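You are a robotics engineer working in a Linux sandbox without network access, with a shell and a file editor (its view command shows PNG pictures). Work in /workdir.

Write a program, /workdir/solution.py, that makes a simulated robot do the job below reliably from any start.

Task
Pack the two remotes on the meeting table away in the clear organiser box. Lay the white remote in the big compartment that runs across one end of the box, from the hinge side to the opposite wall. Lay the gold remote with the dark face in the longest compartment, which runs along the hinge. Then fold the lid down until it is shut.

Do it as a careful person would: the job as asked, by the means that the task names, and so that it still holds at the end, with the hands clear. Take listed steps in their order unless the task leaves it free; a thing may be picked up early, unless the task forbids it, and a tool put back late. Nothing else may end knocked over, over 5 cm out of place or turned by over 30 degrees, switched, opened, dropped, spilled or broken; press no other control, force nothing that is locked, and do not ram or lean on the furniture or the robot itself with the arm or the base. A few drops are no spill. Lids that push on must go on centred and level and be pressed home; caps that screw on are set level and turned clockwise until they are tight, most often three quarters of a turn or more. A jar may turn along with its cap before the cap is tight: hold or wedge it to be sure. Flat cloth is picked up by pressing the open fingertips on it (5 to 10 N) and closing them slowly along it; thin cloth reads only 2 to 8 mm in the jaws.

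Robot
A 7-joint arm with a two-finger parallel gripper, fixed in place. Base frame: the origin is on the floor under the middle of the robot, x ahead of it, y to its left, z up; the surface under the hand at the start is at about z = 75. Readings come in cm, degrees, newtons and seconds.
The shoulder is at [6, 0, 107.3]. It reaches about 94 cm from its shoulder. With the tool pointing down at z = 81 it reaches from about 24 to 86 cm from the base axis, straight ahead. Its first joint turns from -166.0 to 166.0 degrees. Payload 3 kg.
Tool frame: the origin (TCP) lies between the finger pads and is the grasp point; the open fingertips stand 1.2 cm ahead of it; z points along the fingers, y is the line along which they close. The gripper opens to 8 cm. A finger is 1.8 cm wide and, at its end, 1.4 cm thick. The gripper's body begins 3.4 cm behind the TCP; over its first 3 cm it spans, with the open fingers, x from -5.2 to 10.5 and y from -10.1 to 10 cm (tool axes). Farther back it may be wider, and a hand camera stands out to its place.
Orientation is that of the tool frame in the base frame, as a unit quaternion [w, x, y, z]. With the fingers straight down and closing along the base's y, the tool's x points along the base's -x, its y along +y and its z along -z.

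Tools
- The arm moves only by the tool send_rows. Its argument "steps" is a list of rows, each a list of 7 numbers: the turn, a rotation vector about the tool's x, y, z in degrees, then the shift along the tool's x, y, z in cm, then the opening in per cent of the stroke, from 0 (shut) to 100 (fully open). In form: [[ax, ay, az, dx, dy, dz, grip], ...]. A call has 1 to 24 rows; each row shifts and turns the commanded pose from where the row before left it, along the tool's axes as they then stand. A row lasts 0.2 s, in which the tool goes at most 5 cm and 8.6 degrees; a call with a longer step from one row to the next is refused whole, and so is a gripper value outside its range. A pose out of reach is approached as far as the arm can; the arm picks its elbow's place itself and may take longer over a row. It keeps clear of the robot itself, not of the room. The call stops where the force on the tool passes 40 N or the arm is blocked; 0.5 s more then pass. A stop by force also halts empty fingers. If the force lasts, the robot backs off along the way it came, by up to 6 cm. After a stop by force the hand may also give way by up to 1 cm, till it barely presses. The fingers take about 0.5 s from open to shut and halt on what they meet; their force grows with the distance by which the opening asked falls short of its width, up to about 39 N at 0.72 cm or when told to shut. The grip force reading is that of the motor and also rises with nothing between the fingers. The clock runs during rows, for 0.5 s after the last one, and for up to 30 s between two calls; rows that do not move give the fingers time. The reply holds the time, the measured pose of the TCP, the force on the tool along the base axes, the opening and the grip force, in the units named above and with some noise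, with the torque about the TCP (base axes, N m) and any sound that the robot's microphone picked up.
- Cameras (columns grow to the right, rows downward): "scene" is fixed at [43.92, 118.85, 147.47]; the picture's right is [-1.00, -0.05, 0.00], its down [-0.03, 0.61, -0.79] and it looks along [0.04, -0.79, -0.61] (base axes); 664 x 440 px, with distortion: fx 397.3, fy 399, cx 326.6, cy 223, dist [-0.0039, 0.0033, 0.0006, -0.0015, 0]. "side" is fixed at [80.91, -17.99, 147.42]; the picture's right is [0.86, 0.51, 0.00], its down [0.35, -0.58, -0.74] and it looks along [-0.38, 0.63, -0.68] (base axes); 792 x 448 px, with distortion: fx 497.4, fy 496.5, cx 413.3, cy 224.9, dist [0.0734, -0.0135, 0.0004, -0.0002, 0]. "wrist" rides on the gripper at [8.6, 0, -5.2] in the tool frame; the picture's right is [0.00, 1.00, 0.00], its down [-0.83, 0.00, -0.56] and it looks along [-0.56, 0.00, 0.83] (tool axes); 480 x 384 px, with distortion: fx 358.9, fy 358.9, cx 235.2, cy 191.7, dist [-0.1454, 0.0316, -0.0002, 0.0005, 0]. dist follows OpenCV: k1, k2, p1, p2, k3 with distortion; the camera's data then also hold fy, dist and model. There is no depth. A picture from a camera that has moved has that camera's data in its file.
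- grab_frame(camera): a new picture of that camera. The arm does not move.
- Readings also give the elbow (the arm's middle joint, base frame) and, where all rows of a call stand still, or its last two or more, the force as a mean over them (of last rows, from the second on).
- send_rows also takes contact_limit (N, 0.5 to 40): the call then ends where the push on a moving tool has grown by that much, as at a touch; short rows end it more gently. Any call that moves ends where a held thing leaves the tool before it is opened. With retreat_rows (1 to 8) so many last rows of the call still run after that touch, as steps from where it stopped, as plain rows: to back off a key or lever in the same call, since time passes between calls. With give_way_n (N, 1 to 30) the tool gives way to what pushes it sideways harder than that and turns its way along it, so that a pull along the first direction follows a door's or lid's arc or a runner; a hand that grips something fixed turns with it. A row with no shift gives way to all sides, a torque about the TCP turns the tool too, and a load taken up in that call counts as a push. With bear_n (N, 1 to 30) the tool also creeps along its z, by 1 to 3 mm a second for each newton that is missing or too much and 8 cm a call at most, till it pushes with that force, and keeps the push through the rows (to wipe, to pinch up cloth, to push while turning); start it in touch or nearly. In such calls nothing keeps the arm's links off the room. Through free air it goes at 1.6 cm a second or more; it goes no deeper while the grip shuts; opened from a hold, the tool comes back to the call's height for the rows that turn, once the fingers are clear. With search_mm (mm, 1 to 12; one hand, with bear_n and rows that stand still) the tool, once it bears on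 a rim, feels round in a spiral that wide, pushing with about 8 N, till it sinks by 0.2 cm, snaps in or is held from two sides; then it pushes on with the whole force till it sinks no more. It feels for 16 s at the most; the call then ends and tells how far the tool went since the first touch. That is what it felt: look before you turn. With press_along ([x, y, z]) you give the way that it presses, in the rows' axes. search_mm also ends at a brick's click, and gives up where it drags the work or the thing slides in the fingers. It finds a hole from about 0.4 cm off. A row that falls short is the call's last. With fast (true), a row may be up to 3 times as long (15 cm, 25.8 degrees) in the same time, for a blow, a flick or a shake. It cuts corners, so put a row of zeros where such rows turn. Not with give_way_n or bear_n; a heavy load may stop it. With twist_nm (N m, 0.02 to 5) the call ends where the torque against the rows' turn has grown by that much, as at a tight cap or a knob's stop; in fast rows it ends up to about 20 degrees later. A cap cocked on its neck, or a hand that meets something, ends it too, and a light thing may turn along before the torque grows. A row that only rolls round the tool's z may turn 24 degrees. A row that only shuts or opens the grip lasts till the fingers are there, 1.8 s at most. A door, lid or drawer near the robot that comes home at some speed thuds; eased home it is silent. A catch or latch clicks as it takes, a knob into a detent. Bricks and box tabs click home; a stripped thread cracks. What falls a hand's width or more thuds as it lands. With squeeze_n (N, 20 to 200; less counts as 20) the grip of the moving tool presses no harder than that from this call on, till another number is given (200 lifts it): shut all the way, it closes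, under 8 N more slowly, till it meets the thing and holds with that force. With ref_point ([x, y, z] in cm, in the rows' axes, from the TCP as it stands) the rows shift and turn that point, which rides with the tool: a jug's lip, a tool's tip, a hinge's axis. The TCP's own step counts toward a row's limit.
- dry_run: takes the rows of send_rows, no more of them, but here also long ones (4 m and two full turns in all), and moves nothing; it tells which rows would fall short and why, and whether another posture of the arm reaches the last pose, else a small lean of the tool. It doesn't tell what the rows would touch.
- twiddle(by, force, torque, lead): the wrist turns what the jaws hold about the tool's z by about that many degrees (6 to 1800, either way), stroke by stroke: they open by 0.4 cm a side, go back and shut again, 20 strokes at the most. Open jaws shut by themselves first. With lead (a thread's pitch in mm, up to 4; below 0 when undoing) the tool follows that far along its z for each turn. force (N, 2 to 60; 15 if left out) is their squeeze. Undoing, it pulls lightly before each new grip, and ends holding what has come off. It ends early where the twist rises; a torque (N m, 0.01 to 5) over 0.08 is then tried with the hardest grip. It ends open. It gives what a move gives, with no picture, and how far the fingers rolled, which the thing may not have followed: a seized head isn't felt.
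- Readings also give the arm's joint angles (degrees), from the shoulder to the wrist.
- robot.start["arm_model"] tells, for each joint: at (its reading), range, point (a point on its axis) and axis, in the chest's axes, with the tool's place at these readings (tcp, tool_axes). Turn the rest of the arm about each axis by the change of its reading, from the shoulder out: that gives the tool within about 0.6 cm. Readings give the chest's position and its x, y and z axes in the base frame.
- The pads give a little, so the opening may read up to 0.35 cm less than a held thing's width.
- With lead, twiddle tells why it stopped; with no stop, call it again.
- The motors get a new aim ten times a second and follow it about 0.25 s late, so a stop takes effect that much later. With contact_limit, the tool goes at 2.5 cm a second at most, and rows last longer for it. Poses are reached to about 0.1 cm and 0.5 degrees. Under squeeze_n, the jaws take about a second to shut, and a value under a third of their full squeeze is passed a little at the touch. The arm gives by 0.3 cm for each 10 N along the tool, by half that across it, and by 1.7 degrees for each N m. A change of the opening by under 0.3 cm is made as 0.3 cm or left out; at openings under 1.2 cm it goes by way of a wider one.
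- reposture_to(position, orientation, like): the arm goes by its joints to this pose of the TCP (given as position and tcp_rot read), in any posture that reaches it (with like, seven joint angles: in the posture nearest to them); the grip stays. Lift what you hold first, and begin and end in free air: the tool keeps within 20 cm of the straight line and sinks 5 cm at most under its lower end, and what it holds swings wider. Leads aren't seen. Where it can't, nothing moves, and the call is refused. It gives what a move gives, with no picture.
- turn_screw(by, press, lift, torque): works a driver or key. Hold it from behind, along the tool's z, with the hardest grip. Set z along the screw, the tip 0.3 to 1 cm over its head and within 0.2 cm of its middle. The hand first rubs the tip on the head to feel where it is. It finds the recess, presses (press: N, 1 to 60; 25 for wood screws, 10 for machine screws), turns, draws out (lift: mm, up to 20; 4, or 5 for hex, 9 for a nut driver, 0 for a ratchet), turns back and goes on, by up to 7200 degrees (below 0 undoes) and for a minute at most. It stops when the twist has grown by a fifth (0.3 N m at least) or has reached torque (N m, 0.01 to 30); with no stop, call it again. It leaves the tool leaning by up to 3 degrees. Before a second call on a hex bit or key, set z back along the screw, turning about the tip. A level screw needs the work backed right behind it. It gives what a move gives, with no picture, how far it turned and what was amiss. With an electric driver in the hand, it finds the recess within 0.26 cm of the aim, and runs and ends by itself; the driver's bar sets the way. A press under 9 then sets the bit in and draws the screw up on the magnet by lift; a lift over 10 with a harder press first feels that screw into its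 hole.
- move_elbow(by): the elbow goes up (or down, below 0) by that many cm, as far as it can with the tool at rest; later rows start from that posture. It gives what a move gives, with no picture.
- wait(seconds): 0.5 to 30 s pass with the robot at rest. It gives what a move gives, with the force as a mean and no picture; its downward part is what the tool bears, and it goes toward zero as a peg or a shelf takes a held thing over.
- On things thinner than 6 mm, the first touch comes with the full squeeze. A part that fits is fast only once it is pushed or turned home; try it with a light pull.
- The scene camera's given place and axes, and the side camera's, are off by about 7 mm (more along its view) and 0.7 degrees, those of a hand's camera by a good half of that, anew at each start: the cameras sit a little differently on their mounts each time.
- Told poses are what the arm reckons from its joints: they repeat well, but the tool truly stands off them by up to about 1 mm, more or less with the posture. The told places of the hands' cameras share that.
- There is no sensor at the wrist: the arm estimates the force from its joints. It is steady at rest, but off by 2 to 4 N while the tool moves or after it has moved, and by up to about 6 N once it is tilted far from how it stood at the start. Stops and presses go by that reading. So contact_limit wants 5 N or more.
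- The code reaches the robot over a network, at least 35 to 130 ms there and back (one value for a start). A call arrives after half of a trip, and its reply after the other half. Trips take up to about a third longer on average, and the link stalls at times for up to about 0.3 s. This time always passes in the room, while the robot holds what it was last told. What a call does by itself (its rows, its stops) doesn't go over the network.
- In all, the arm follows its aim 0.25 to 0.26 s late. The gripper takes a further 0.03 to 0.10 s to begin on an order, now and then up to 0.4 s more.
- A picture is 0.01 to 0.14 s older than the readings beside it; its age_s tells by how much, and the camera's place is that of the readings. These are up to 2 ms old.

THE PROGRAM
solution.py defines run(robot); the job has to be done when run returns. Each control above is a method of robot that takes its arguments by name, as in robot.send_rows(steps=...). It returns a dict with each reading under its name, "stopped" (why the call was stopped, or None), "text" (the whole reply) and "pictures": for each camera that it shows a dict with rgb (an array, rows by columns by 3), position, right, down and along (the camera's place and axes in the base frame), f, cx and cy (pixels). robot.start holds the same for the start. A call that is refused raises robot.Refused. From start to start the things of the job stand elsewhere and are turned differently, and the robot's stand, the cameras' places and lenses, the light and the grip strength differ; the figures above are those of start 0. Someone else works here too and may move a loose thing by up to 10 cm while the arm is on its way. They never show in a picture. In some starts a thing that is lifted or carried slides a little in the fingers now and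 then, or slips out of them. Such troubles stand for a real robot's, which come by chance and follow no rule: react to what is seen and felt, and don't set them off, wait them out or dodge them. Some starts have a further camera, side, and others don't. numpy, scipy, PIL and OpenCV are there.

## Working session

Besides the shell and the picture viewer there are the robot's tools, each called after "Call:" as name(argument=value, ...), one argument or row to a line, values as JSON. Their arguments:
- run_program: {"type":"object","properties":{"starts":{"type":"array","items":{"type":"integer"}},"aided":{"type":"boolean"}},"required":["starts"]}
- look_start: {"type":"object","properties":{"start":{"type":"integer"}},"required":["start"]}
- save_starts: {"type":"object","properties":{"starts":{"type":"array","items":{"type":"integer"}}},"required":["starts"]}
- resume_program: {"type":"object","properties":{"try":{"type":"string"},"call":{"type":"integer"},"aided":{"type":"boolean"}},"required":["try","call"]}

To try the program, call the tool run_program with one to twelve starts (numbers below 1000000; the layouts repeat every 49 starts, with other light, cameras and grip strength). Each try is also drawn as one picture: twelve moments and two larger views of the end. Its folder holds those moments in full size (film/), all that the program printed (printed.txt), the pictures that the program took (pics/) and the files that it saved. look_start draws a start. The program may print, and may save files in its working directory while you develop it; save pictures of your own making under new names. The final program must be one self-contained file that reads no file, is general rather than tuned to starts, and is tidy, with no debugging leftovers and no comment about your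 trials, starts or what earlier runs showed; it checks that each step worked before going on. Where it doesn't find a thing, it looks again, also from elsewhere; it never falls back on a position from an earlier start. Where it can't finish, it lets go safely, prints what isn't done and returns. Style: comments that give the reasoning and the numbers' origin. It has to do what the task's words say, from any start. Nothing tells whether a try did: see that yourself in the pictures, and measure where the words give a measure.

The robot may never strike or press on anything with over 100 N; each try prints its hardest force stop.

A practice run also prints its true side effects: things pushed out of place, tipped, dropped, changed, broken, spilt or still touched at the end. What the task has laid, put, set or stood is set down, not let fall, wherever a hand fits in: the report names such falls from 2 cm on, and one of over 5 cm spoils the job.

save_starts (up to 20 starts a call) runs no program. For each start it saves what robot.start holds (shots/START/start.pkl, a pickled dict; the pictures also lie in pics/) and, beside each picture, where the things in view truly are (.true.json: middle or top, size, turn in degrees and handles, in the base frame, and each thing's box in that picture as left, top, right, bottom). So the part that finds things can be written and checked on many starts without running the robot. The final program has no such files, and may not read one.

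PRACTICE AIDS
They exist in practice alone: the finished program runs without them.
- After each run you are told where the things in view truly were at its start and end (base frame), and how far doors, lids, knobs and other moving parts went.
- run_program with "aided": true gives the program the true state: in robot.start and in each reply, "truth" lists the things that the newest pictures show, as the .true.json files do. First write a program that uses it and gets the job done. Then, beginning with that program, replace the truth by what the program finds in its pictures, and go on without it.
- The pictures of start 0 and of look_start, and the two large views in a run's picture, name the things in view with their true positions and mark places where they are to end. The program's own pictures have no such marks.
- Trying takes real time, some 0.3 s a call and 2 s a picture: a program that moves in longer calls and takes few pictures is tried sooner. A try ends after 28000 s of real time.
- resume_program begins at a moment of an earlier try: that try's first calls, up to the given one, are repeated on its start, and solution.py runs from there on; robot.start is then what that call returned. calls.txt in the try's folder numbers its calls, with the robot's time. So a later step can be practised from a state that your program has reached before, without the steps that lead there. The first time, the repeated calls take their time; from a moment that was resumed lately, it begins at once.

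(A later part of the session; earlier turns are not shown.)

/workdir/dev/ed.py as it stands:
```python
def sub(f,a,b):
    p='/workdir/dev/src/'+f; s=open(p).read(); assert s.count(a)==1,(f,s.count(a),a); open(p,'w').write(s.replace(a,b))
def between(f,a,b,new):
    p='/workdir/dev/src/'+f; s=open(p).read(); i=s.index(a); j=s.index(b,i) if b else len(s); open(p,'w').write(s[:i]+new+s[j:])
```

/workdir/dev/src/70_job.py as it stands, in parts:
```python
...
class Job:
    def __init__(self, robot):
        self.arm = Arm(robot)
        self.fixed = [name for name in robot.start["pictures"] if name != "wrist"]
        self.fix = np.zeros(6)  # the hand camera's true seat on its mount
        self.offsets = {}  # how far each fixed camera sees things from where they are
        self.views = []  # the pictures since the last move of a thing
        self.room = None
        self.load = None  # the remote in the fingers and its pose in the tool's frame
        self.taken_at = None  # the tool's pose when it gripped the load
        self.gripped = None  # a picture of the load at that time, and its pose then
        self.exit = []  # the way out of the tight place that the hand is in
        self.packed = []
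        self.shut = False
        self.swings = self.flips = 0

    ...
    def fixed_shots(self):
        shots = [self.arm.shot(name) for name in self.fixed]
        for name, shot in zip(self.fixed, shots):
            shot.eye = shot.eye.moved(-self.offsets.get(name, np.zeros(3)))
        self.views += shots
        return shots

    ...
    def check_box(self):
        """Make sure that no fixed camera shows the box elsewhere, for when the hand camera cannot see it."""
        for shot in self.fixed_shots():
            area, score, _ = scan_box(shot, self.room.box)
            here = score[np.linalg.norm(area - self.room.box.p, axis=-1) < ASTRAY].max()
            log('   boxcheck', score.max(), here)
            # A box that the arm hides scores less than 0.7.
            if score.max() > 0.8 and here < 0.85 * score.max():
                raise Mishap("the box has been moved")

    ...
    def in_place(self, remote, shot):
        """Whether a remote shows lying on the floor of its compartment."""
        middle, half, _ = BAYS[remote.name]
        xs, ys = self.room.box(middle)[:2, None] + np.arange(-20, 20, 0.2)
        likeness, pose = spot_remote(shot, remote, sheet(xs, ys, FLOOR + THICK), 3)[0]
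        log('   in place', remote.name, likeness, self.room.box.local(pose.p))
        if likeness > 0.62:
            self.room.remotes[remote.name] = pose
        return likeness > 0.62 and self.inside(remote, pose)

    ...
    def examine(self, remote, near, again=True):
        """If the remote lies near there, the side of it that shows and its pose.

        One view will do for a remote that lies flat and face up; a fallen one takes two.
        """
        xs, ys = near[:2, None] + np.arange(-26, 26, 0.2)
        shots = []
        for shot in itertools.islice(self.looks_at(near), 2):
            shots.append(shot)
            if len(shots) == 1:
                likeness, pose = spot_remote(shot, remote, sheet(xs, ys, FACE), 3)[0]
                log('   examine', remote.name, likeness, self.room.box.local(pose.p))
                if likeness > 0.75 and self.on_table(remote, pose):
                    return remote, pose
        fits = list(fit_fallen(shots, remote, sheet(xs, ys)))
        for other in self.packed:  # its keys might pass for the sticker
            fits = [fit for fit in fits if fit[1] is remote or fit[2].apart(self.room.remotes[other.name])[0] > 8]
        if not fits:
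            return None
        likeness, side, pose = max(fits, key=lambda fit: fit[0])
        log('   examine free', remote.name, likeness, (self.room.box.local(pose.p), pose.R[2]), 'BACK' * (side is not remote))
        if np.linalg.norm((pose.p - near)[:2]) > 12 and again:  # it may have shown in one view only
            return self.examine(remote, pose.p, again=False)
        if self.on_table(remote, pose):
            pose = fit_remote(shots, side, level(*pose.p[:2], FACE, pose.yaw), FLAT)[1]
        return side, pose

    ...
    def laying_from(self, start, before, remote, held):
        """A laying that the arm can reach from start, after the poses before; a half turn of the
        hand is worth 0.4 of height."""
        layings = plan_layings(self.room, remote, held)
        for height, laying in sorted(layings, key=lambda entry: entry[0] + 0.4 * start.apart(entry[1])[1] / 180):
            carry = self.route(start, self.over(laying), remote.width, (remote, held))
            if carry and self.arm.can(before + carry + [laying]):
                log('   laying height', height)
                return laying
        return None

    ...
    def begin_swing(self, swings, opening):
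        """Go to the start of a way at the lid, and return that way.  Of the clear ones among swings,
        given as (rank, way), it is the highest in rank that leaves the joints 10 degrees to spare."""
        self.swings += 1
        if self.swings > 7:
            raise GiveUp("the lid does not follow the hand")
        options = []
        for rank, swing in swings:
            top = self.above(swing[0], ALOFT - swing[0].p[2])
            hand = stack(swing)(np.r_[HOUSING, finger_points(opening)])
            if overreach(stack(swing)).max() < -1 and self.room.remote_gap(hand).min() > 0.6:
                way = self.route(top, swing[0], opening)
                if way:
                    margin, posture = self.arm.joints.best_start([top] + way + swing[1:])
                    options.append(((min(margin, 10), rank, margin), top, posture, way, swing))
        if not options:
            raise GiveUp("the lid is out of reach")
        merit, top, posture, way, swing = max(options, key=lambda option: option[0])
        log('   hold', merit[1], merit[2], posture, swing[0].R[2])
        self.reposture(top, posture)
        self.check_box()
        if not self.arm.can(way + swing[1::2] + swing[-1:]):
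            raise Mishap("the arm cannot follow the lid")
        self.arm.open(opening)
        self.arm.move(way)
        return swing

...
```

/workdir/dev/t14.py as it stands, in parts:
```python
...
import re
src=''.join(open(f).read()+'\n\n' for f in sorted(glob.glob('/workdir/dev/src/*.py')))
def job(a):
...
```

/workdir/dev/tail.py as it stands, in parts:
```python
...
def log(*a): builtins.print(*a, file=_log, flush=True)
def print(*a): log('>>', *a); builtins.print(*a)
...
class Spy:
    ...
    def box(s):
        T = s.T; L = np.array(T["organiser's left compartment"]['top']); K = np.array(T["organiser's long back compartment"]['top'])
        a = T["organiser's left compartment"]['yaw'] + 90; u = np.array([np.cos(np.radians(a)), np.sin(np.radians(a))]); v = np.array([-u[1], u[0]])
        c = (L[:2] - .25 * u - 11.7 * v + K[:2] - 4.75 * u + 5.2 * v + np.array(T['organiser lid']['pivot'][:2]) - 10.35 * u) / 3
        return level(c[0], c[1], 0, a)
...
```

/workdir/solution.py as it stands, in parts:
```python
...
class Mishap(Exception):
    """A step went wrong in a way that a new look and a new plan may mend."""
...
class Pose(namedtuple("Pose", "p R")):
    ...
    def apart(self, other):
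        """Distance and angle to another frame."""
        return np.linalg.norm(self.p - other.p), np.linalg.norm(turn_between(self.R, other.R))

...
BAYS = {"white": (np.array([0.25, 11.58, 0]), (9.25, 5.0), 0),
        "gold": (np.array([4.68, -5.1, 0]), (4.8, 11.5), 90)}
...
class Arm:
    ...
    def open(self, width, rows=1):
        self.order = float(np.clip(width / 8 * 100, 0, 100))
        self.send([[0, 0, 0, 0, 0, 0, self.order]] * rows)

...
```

```bash
cd /workdir/dev; cat src/50_plan.py src/60_arm.py
```

```text
# ---------------------------------------------------------------- plans

SAFE = 0.3  # least gap: the box is known to about 0.15, the tool to 0.1
RELEASE = 0.5  # how much wider than a remote the fingers open inside the box
HIGH = 107.0  # a TCP height that passes over the standing lid, whose latch is at 102
ALOFT = 115.0  # high enough for a move by the joints, which may sag 5 cm
LIFT = 6.5  # takes a remote from the table to 1 above the box's rim
ROOMY = 1.2  # a gap that allows for cut corners in quick moves
FORK_GAP = 5.2  # keeps the upper finger 0.5 over the shut lid while the lower one is under its lip

Grip = namedtuple("Grip", "tool opening along bite blind lean")
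# How the hand takes the lid: the greatest lean, the lip's v, and the camera's side.  The more
# the finger leans the less the lip slides off it, but beyond 55 the housing meets the table.
Hold = namedtuple("Hold", "lean v side")
HOLDS = [Hold(*hold) for hold in itertools.product((54, 48, 42), (LIP_V, -LIP_V), (-1, 1))]


def blend(a, b, t):
    """A pose between two others; the hand rolls the way that its last joint allows."""
    roll = heading(a) + t * (heading(b) - heading(a))
    return aimed(a.p + t * (b.p - a.p), unit(a.R[:, 2] + t * (b.R[:, 2] - a.R[:, 2])), roll)


def fill(poses, step, swing):
    """The way through poses in steps of at most that length and about that turn."""
    way = []
    for a, b in zip(poses, poses[1:]):
        least = max(a.apart(b)[0] / step, abs(heading(b) - heading(a)) / swing, 1)
        for count in np.ceil(least * 1.3 ** np.arange(18)).astype(int):
            part = [blend(a, b, (i + 1) / count) for i in range(count)]
            if max(last.apart(pose)[1] for last, pose in zip([a] + part, part)) < 1.2 * swing:
                break
        way += part
    return way


def plan_escape(room, tool, opening, remote=None, held=None):
    """A pose with room around it, reached by a short straight move that comes no nearer to anything."""
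    now = room.clearance(stack([tool]), opening, remote, held)[0]
    if now >= ROOMY:
        return tool

    def cost(end):
        steps = Pose(np.linspace(tool.p, end.p, 13)[1:], np.tile(tool.R, (12, 1, 1)))
        gaps = room.clearance(steps, opening, remote, held)
        return 10 * max(now - gaps.min(), 0) - min(gaps[-1], ROOMY) + 0.03 * tool.apart(end)[0]

    shifts = grid([-6, -3, -0.6, 0, 3], [-3, 0, 3], [0, 1, 3, 7]) @ room.box.R.T
    return min((within_reach(tool.moved(shift)) for shift in shifts), key=cost)


def plan_route(room, start, end, *hand):
    """The lowest clear way between two poses: straight, by a point before the box, or over it."""
    def at_least(tool, z):
        return within_reach(tool.moved(UP * (z - tool.p[2]))) if tool.p[2] < z - 0.1 else tool

    if np.all(np.less(start.apart(end), (3, 15))):
        gaps = room.clearance(stack([start] + fill([start, end], 0.3, 2)), *hand)
        if gaps.min() > min(gaps[0], gaps[-1], 1.0) - 0.1:
            return [end]
    first, last = plan_escape(room, start, *hand), plan_escape(room, end, *hand)
    least = min(1.0, room.clearance(stack([first, last]), *hand).min() - 0.1)
    low, high = sorted([first.p[2], last.p[2]])
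    for z in sorted({max(z, low) for z in (low, low + 2, low + 4, high, 90, 96, HIGH, HIGH + 6)}):
        a, b = at_least(first, z), at_least(last, z)
        middle = blend(a, b, 0.5)
        vias = [room.box([u, v, middle.p[2]]) for u, v in ((-10, 12), (-6, -4), (-18, 0), (-8, 27), (-20, 22))]
        vias.sort(key=lambda p: np.linalg.norm(p - middle.p))
        for via in [[]] + [[aimed(p, middle.R[:, 2], heading(middle))] for p in vias]:
            steps = stack(fill([first, a, *via, b, last], 0.7, 4))
            if (overreach(steps).max() < max(overreach(start), 0) + 0.3
                    and room.clearance(steps, *hand).min() >= least):
                way = [start, first, a, *via, b, last, end]
                return [pose for before, pose in zip(way, way[1:]) if pose is not before]
    return None


def plan_grips(room, remote, pose, sure=False):
    """Clear grips across a remote's width that are in reach, the best first.

    A grip near an end leaves the other end free to go into the box first.  Pitching the
    tool gains reach; a slight roll or a shallow bite lifts the hand over the box's rim.
    With sure, only plain deep grips count, and only with room to spare.
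    """
    end = remote.length / 2 - 1.25  # the pads just fit between here and the rounded corners
    choices = ([-1, 1], [0, -10, 10, -20, 20], [0], [1.6]) if sure else (
        [-1, -0.75, -0.5, 0, 0.5, 0.75, 1], [0, -10, 10, -20, 20, -28, 28, -35, 35],
        [0, -3, 3, -6, 6, -9, 9], [1.6, 1.35, 1.15, 0.9, 0.7])
    along, pitch, roll, depth, flip = grid(*choices, [0, 180]).T
    R = tilted(0, pitch, roll) @ tilted(flip, 0, 0) @ DOWN
    tips = (grid([-0.9, 0.9], [-remote.width / 2, remote.width / 2], [1.2]) @ np.swapaxes(R, 1, 2))[..., 2]
    p = np.c_[along * end - 0.6 * R[:, 0, 2], 0 * along, -depth - tips.min(axis=1)]
    bite = depth - remote.width * np.abs(R[:, 2, 1])  # of the higher finger
    tools = pose @ Pose(p, R)
    blind = R[:, 0, 0] * along > 0  # the camera looks at the short end and misses a slide
    cost = (3 * (1.6 - bite) + 1 - np.abs(along) + 0.02 * np.abs(pitch) + 0.03 * np.abs(roll) + 1.5 * blind
            + 0.2 * np.maximum(overreach(tools) + 3, 0) + 0.002 * np.abs(heading(tools) - 45))
    usable = (overreach(tools) < -1.5) & ~blind if sure else (overreach(tools) < 0) & (bite > 0.45)
    usable = np.flatnonzero(usable & (stretch(tools.moved(LIFT * UP)) > 22.5))  # it must lift straight up
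    housing = Pose(p, R).only(usable)(HOUSING)
    usable = usable[beyond(outline(remote, housing), housing[..., 2]).min(axis=1, initial=9) > 0.5]
    found = []
    for play, risk in ((2.0, 0), (1.1, 0.3), (RELEASE + 0.1, 1.0))[:1 if sure else 3]:
        if usable.size:
            clear = room.clearance(tools.only(usable), remote.width + play, remote) >= (1.0 if sure else 0.25)
            found += [(cost[i] + risk, Grip(tools.only(i), remote.width + play, along[i], bite[i], blind[i],
                                            pitch[i] * np.sign(along[i]))) for i in usable[clear]]
            usable = usable[~clear]
    return [grip for _, grip in sorted(found, key=lambda entry: entry[0])]


def plan_presses(room, remote, pose):
    """Tool poses with the shut fingertips on a remote's display or logo, clear of its keys,
    and for each a cost: flat tips hold the remote best against turning."""
    end, yaw, pitch, roll = grid([-1, 1], range(0, 360, 15), range(-40, 41, 10), range(-30, 31, 10)).T
    R = tilted(yaw, pitch, roll) @ DOWN
    hand = np.r_[finger_points(0), HOUSING] @ np.swapaxes(R, 1, 2)
    low = hand[..., 2:].min(axis=1, keepdims=True)
    touching = hand[..., 2:] < low + 0.05
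    p = np.outer(end, [remote.length / 2 - 1.3, 0, 0]) - (hand * touching).sum(axis=1) / touching.sum(axis=1)
    hand += p[:, None]
    first, last = remote.keys
    keys = outside(hand - [(first + last) / 2, 0, 0], ((last - first) / 2, remote.width / 2), 0)
    tools = pose @ Pose(p, R)
    usable = np.flatnonzero((beyond(keys, hand[..., 2] - 0.1).min(axis=1) > 0.5) & (overreach(tools) < 0))
    usable = usable[room.clearance(tools.only(usable), 0, remote) > SAFE]
    return tools.only(usable), (0.03 * np.abs(pitch) + 0.06 * np.abs(roll))[usable]


def plan_slide(room, remote, pose, wood):
    """A press and a short straight drag over bare table that bring a remote to where it
    has a sure grip."""
    presses, cost = plan_presses(room, remote, pose)
    body = pose(remote_points(remote))
    least = min(room.gap(body, remote).min() - 0.1, 1.0)
    options = []
    for shift in grid(range(-26, 27, 2), range(-26, 27, 2), [0]):
        length = np.linalg.norm(shift)
        swept = body + np.linspace(0, 1, int(length / 1.5) + 2)[:, None, None] * shift
        if 0 < length < 27 and room.gap(swept, remote).min() > least:
            new = swept[outline(remote, pose.local(swept)) > 2]
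            options.append((length + (150 * wood.doubt(new) if new.size else 0), length, shift))
    for _, length, shift in sorted(options, key=lambda option: option[0]):
        if not plan_grips(room, remote, pose.moved(shift), sure=True):
            continue
        # Pulled by its leading end a remote follows; pushed, it may swing round.
        rank = cost - unit((presses.p - pose.p) * [1, 1, 0]) @ shift / length
        usable = np.argsort(rank)
        for part in np.linspace(1, 0, int(length / 2) + 2):
            tools = presses.only(usable).moved(part * shift)
            if usable.size:
                usable = usable[(overreach(tools) < 0) & (room.clearance(tools, 0, remote) > SAFE)]
        for i in usable[:4]:
            yield presses.only(i), shift


def plan_staging(room, remote, ending, wood):
    """The tool poses ending, given in the frame of the remote as they leave it, so placed that it
    lies on bare table near its compartment and has a sure grip while the lid stands."""
    u, v, yaw = grid(range(-24, 13, 3), range(-24, 43, 3), range(0, 360, 30)).T
    places = room.box @ Pose(np.c_[u, v, 0 * u + FACE], tilted(yaw, 0, 0))
    trail = 1 + 0.5 * (len(ending) > 1)  # one that is turned over trails along the table
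    bodies = places(remote_points(remote) * [trail, 1, 1])
    apart = np.minimum(room.gap(bodies, remote), outside(room.box.local(bodies) - BOX_MIDDLE, BOX_HALF, 2))
    reach = np.max([overreach(places @ tool) for tool in ending], axis=0)
    cost = np.linalg.norm(np.c_[u, v] - BAYS[remote.name][0][:2], axis=1)
    for i in sorted(np.flatnonzero((reach < -2) & (apart.min(axis=1) > 2)),
                    key=lambda i: cost[i] + 150 * wood.doubt(bodies[i])):
        tools = [places.only(i) @ tool for tool in ending]
        if (room.clearance(stack(tools), remote.width + 2, remote).min() > SAFE
                and plan_grips(room.with_lid(STANDING), remote, places.only(i), sure=True)):
            yield tools


def plan_flip(remote, held):
    """Tool poses that turn a remote end over end, in the frame of the remote as they leave it.

    It hangs just past upright, its free end on the table.  The hand sinks and draws away a third
    faster than it tips, so that it trails, cannot jam, and turns between the pads until it lies.
    The hand straightens meanwhile, to keep the camera off the table.
    """
    down_it = held.R[:, 0] * np.sign(held.R[0, 0])
    length = held.p @ down_it + remote.length / 2
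    tip = np.radians(np.linspace(6, 84, 14))
    height = np.maximum(length * np.cos(tip), 1.7)  # the fingertips reach 1.35 under the TCP
    lean = np.minimum(96 - np.degrees(np.arcsin(down_it[2])), np.interp(height, [1.7, 10.5], [10, 76]))
    x = length * (1 - 1.3 * (1 - np.sin(tip))) - remote.length / 2
    return [Pose(np.array([x, 0, z - THICK]), tilted(0, lean, 0) @ DOWN) for x, z, lean in zip(x, height, lean)]


def settled(held):
    """A remote's pose in the tool's frame once the pads have squared and centred it."""
    x, y = unit(held.R[:, 0] * [1, 0, 1]), np.array([0, np.sign(held.R[1, 1]), 0])
    return Pose(held.p * [1, 0, 1], np.c_[x, y, np.cross(x, y)])


def fall(pose):
    """How far a remote's middle sinks from this pose until it lies on the box's floor."""
    return pose.p[..., 2] - (pose.R[..., 2, 2] + 1) * THICK / 2 - FLOOR


def plan_layings(room, remote, held):
    """The lowest laying of a held remote into its compartment either way round, as (fall, tool pose).

    The fingers' roots barely fit between the walls, and the hand is too wide to stand
    upright beside the lid.  So the remote goes in aslant, its free end on the floor.
    """
    bay, body = Bay(room, remote), remote_points(remote)
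    direction = BAYS[remote.name][2]
    slack = bay.half - np.roll([remote.length / 2 + 1.2, remote.width / 2], direction // 90)

    def judge(x, way):
        u, v, yaw, slope, roll = x
        R = tilted(direction + way + yaw, slope, roll)
        z = FLOOR + 0.1 - (body @ np.swapaxes(R, 1, 2))[..., 2].min(axis=1)
        laid = room.box @ Pose(bay.middle + np.c_[u, v, z], R)
        tools = laid @ held.inverse()
        gap = np.minimum(bay.clearance(tools, remote.width + RELEASE), bay.gap(laid(body)).min(axis=1) - 0.3)
        return fall(laid), np.maximum(SAFE - gap, overreach(tools) + 0.5), tools

    def cost(x, way):
        height, lack, _ = judge(x, way)
        return height + 0.02 * np.abs(x[2]) + 0.02 * np.abs(x[4]) + 20 * np.maximum(lack, 0)

    found = []
    for way in (0, 180):
        x = differential_evolution(cost, [(-s, s) for s in slack] + [(-12, 12), (-36, 36), (-38, 38)], (way,),
                                   maxiter=80, tol=0.005, seed=0, polish=False, vectorized=True,
                                   updating="deferred").x
        height, lack, tools = judge(x[:, None], way)
        if lack[0] < 0.03 and height[0] < 4.3:
            found.append((height[0], Pose(tools.p[0], tools.R[0])))
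    return found


def fork(box, angle, hold, deep, back=0.0):
    """The tool with the lid's front edge between its open fingers and a lip on the lower one.

    The lip is a ledge 0.5 wide on the lid's wall.  With deep 0 the fingertip just reaches that
    wall; more goes further in along the fingers.  back takes the lower finger off the lip.
    """
    R = box.R @ tilted(0, -min(hold.lean, 96 - angle), 0) @ tilted(90 * hold.side, 0, 0) @ DOWN
    lip = lid_frame(box, angle)([-LIP, hold.v, 0.15])
    return Pose(lip + R @ [0, (FORK_GAP / 2 - back) * hold.side, deep - 0.62], R)


def plan_swing(box, hold, down):
    """The way from above the standing lid to before the shut one, or the reverse.

    The lid clings to the pad and the box slides very easily, so the finger keeps to the lip's
    circle.  Going down it starts deep, for the upper finger to tip the lid by its top face.
    Going up it keeps off the lid's wall, which would tip the box, and allows for the 0.4 by
    which the empty box creeps; it leaves along the fingers, so as not to drag the lid.
    """
    angles = np.r_[-3, 0, 2, 5, np.linspace(8, STANDING + (-1.5 if down else 0.7), 14)]
    depths = np.interp(angles, *(([2, 8, 50, 73], [0.05, 0.6, 0.6, 1.6]) if down else ([45, 72], [0, -0.18])))
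    arc = [fork(box, angle, hold, deep) for angle, deep in zip(angles, depths)]
    way = [arc[0].moved(box.R @ [-3, 0, 1.5]), arc[0].moved(box.R @ [-1.5, 0, 0]), *arc]
    if down:
        return [fork(box, STANDING, hold, deep, back=1.8) for deep in (-5, depths[-1])] + way[::-1]
    return way + [fork(box, angles[-1], hold, deep) for deep in (-1.5, -5)]


def plan_raise(box, side, skew):
    """The way on which one finger raises a fallen lid by its edge on one side until it stands.

    The finger goes under it 6.2 from the hinge: further out only its tip fits, and much nearer it
    would tip the box.  The skew keeps the other finger off the lid.  The hand leans more as soon as
    the table allows, so that the edge stays on the finger.  Near the top, where the lid hardly
    presses, the finger slides outwards; there its own error turns the lid least.  It goes on
    by 1, or 3.5 degrees, as the box creeps away from it and the edge rides on its thinner tip.
    """
    arc = []
    for angle in np.linspace(FALLEN, STANDING - 3.5, 23):
        lean, radius = np.interp(angle, [150, 180, FALLEN], [70, 61, 52]), np.interp(angle, [92, 112], [17, 6.2])
        R = box.R @ tilted(side * (90 + skew), lean, 0) @ tilted(180, 0, 0) @ DOWN
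        edge = lid_frame(box, angle)([-radius, side * 17.2, Room.lid_top])
        deep = np.interp(angle, [130, FALLEN], [1.0, 0.35])
        arc.append(Pose(edge - R @ [0.9, side * (FORK_GAP / 2 + 1.4), -deep], R))
    outward, backward = box.R @ [0, side, 0], box.R @ [1, 0, 0]
    return [arc[0].moved(2.5 * outward + 4 * UP), arc[0].moved(2.5 * outward), *arc,
            arc[-1].moved(backward + 0.5 * outward), arc[-1].moved(2 * backward + 4 * outward)]
# ---------------------------------------------------------------- the arm

def plain_posture(tool):
    """Rough joint angles for a tool that points down: the elbow up, the forearm not rolled."""
    return np.array([bearing(tool.p - SHOULDER), 0, 0, 110, 0, 70, -heading(tool)])


class Joints:
    """A model of the arm, to foresee how its joints will run."""

    def __init__(self, start):
        model = {name: np.array(value, float) for name, value in start["arm_model"].items()}
        chest = Pose(np.array(start["chest position"], float), np.transpose(start["chest axes"]))
        self.at, self.range = model["at"], model["range"]
        self.points, self.axes = chest(model["point"]), unit(model["axis"]) @ chest.R.T
        self.tool = chest @ Pose(model["tcp"], model["tool_axes"].T)

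    def towards(self, postures, goal):
        """A step of each posture towards a tool pose by the least change, as the arm takes it."""
        link, points, axes = level(0, 0, 0, 0), [], []
        for point, axis, change in zip(self.points, self.axes, (postures - self.at).T):
            R = turn(np.outer(change, axis))
            link = link @ Pose(point - R @ point, R)
            points.append(link([point])[:, 0])
            axes.append(link.R @ axis)
        tool = link @ self.tool
        motion = np.concatenate([np.cross(axes, tool.p - points) / 100, axes], axis=2).swapaxes(0, 1)
        miss = np.c_[(goal.p - tool.p) / 100, Rotation.from_matrix(goal.R @ tool.R.swapaxes(1, 2)).as_rotvec()]
        change = np.degrees(miss[:, None] @ np.linalg.pinv(motion))[:, 0]
        return postures + change / np.maximum(np.abs(change).max(axis=1, keepdims=True) / 15, 1)

    def margins(self, postures, way):
        """The fewest degrees to spare in any joint as the arm follows a way from each posture.
        Racing joints, as by a straight wrist, count against it."""
        margins = np.full(len(postures), np.inf)
        for pose in fill(way, 1.5, 3):
            last, postures = postures, self.towards(self.towards(postures, pose), pose)
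            spare = np.minimum(postures - self.range[:, 0], self.range[:, 1] - postures).min(axis=1)
            margins = np.minimum(margins, spare - np.abs(postures - last).max(axis=1))
        return margins

    def best_start(self, way):
        """The greatest margin along a way, and the posture to start it in."""
        postures = plain_posture(way[0]) + np.outer(range(-80, 81, 8), [-0.8, 0, 1, 0, 0, 0, 0])
        for _ in range(20):
            postures = self.towards(postures, way[0])
        margins = minimum_filter1d(self.margins(postures, way), 3)  # the arm only comes near a posture
        return margins.max(), postures[margins.argmax()]


class Arm:
    """Moves through poses given in the base frame."""

    def __init__(self, robot):
        self.robot = robot
        self.reading = robot.start
        self.joints = Joints(robot.start)
        self.order = 100.0  # the opening last asked for, in per cent
        self.from_camera = Shot(robot.start["pictures"]["wrist"]).told.inverse() @ self.tool

    @property
    def tool(self):
        w, x, y, z = self.reading["tcp_rot"]
        return Pose(np.array(self.reading["position"], float), Rotation.from_quat([x, y, z, w]).as_matrix())

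    @property
    def opening(self):
        return self.reading["grip_width"]

    @property
    def twisted(self):
        """Whether the upper arm or the forearm has rolled far from the plain posture."""
        angles = self.reading["joint angles"]
        return abs(angles[2]) > 28 or abs(angles[4]) > 90

    def rows(self, way):
        return [[*map(float, np.r_[turn_between(a.R, b.R), a.local(b.p)]), self.order]
                for a, b in zip([self.tool] + way, way)]

    def can(self, poses):
        """Whether the arm itself reaches all along the way through poses."""
        for step in (8, 12, 20, 40, 400):
            way = fill([self.tool] + poses, step, min(step * 4, 100))
            if len(way) <= 24:
                break
        try:
            return "would fall short" not in self.robot.dry_run(steps=self.rows(way[:24]))["text"]
        except self.robot.Refused:
            return False

    def margin(self, poses):
        return self.joints.margins(np.array([self.reading["joint angles"]], float), [self.tool] + poses)[0]

    def send(self, rows, **options):
        """False if the rows ended at a touch that contact_limit was waiting for."""
        self.reading = self.robot.send_rows(steps=rows, **options)
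        why = self.reading["stopped"]
        if why and "as much as was asked" not in why:
            raise Mishap(why)
        return not why

    def move(self, poses, step=3.0, exact=True, **options):
        """Go through poses in rows of step cm."""
        way = fill([self.tool] + poses, step, 6.0)
        for first in range(0, len(way), 22):
            part = way[first:first + 22]
            if not self.send(self.rows(fill([self.tool, part[0]], 4, 7)[:3] + part[1:]), **options):
                return
            miss, twist = self.tool.apart(part[-1])
            if exact and (miss > 1 or twist > 4):
                raise Mishap("the arm fell short of its way")

    def feel(self, pose, step=0.5):
        """Go slowly to a pose but stop at a touch; the distance left.

        The limit lies above the 4 N by which the force reading is off in motion.
        """
        self.move([pose], step, exact=False, contact_limit=7)
        return self.tool.apart(pose)[0]

    def drag(self, shift):
        """Shift level while bearing down with 8 N, which the reading's error cannot undo."""
        count = int(np.ceil(np.linalg.norm(shift) / 0.6))
        rows = [[0, 0, 0, 0, 0, 0, self.order]] * 4 + self.rows([self.tool.moved(shift / count)]) * count
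        for first in range(0, len(rows), 24):
            self.send(rows[first:first + 24], bear_n=8, press_along=list(map(float, -self.tool.R[2])))

    def reposture(self, tool, like):
        x, y, z, w = map(float, Rotation.from_matrix(tool.R).as_quat())
        self.reading = self.robot.reposture_to(position=list(map(float, tool.p)), orientation=[w, x, y, z],
                                               like=list(map(float, like)))

    def open(self, width, rows=1):
        self.order = float(np.clip(width / 8 * 100, 0, 100))
        self.send([[0, 0, 0, 0, 0, 0, self.order]] * rows)

    def shot(self, camera):
        return Shot(self.robot.grab_frame(camera=camera)["pictures"][camera])

    def tool_at(self, shot):
        """The tool's pose in a hand-camera picture; it may have crept since the last reading."""
        return shot.told @ self.from_camera
```

```bash
cd /workdir/dev; cp -r src src_054; python3 - <<'P'
from ed import *
sub('70_job.py','''        self.offsets = {}  # how far each fixed camera sees things from where they are
''','''        self.offsets = {}  # how far each fixed camera sees things from where they are
        self.doubted = None  # the box's pose when a fixed camera last showed it elsewhere
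''')
sub('70_job.py','''hand camera cannot see it."""
        for shot in self.fixed_shots():''','''hand camera cannot see it."""
        if self.doubted and self.doubted.apart(self.room.box)[0] < 1:
            return  # the hand camera has since proved the fixed ones wrong
        for shot in self.fixed_shots():''')
sub('70_job.py','''                raise Mishap("the box has been moved")''','''                self.doubted = self.room.box
                raise Mishap("the box has been moved")''')
sub('70_job.py','''        middle, half, _ = BAYS[remote.name]
        xs, ys = self.room.box(middle)[:2, None] + np.arange(-20, 20, 0.2)''','''        xs, ys = self.room.box(BAYS[remote.name][0])[:2, None] + np.arange(-20, 20, 0.2)''')
sub('70_job.py','''        likeness, side, pose = max(fits, key=lambda fit: fit[0])
        log('   examine free', remote.name, likeness,''','''        _, side, pose = max(fits, key=lambda fit: fit[0])
        log('   examine free', remote.name, _,''')
sub('70_job.py','''for height, laying in sorted(layings''','''for _, laying in sorted(layings''')
sub('70_job.py','''log('   laying height', height)''','''log('   laying height', _)''')
sub('70_job.py','''        merit, top, posture, way, swing = max(options, key=lambda option: option[0])
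        log('   hold', merit[1], merit[2],''','''        _, top, posture, way, swing = max(options, key=lambda option: option[0])
        log('   hold', _[1], _[2],''')
P
cat > build.sh <<'E'
#!/bin/bash
cd /workdir/dev; python3 - "$@" <<'P'
import glob,sys,re
s='\n\n'.join(open(f).read().rstrip('\n')+'\n' for f in sorted(glob.glob('src/*.py')))
if sys.argv[1:]!=['final']: s+=open('tail.py').read()+''.join(open(f).read() for f in sys.argv[1:])
else: s=re.sub(r'(?m)^ *log\(.*\n','',s)
compile(s,'s','exec'); open('../solution.py','w').write(s); print(s.count('\n'),'lines')
P
E
./build.sh final; grep -n "log(" ../solution.py; awk 'length>120{print FILENAME":"FNR": "length}' ../solution.py; python3 -m pyflakes ../solution.py 2>&1 | head
cat > unused.py <<'P'
import ast,re
src=open('/workdir/solution.py').read(); t=ast.parse(src)
for f in ast.walk(t):
    if isinstance(f,ast.FunctionDef):
        st={n.id for n in ast.walk(f) if isinstance(n,ast.Name) and isinstance(n.ctx,ast.Store)}|{a.arg for a in f.args.args}
        ld={n.id for n in ast.walk(f) if isinstance(n,ast.Name) and isinstance(n.ctx,ast.Load)}
        u=st-ld-{'_','self'}
        if u: print(f.name,u)
        if len(re.findall(r'\b'+f.name+r'\b',src))<2: print('unused function',f.name)
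for n in t.body:
    if isinstance(n,ast.Assign):
        for x in ast.walk(n.targets[0]):
            if isinstance(x,ast.Name) and len(re.findall(r'\b'+x.id+r'\b',src))<2: print('unused const',x.id)
for a in set(re.findall(r'self\.(\w+)',src)):
    if len(re.findall(r'\.'+a+r'\b',src))<2 and 'def '+a not in src: print('attr',a)
P
python3 unused.py
```

```text
1674 lines
115:        self.tone = np.log(np.asarray(picture["rgb"], np.float32) + 8)
python3.13: No module named pyflakes
unused function __call__
unused function __matmul__
```

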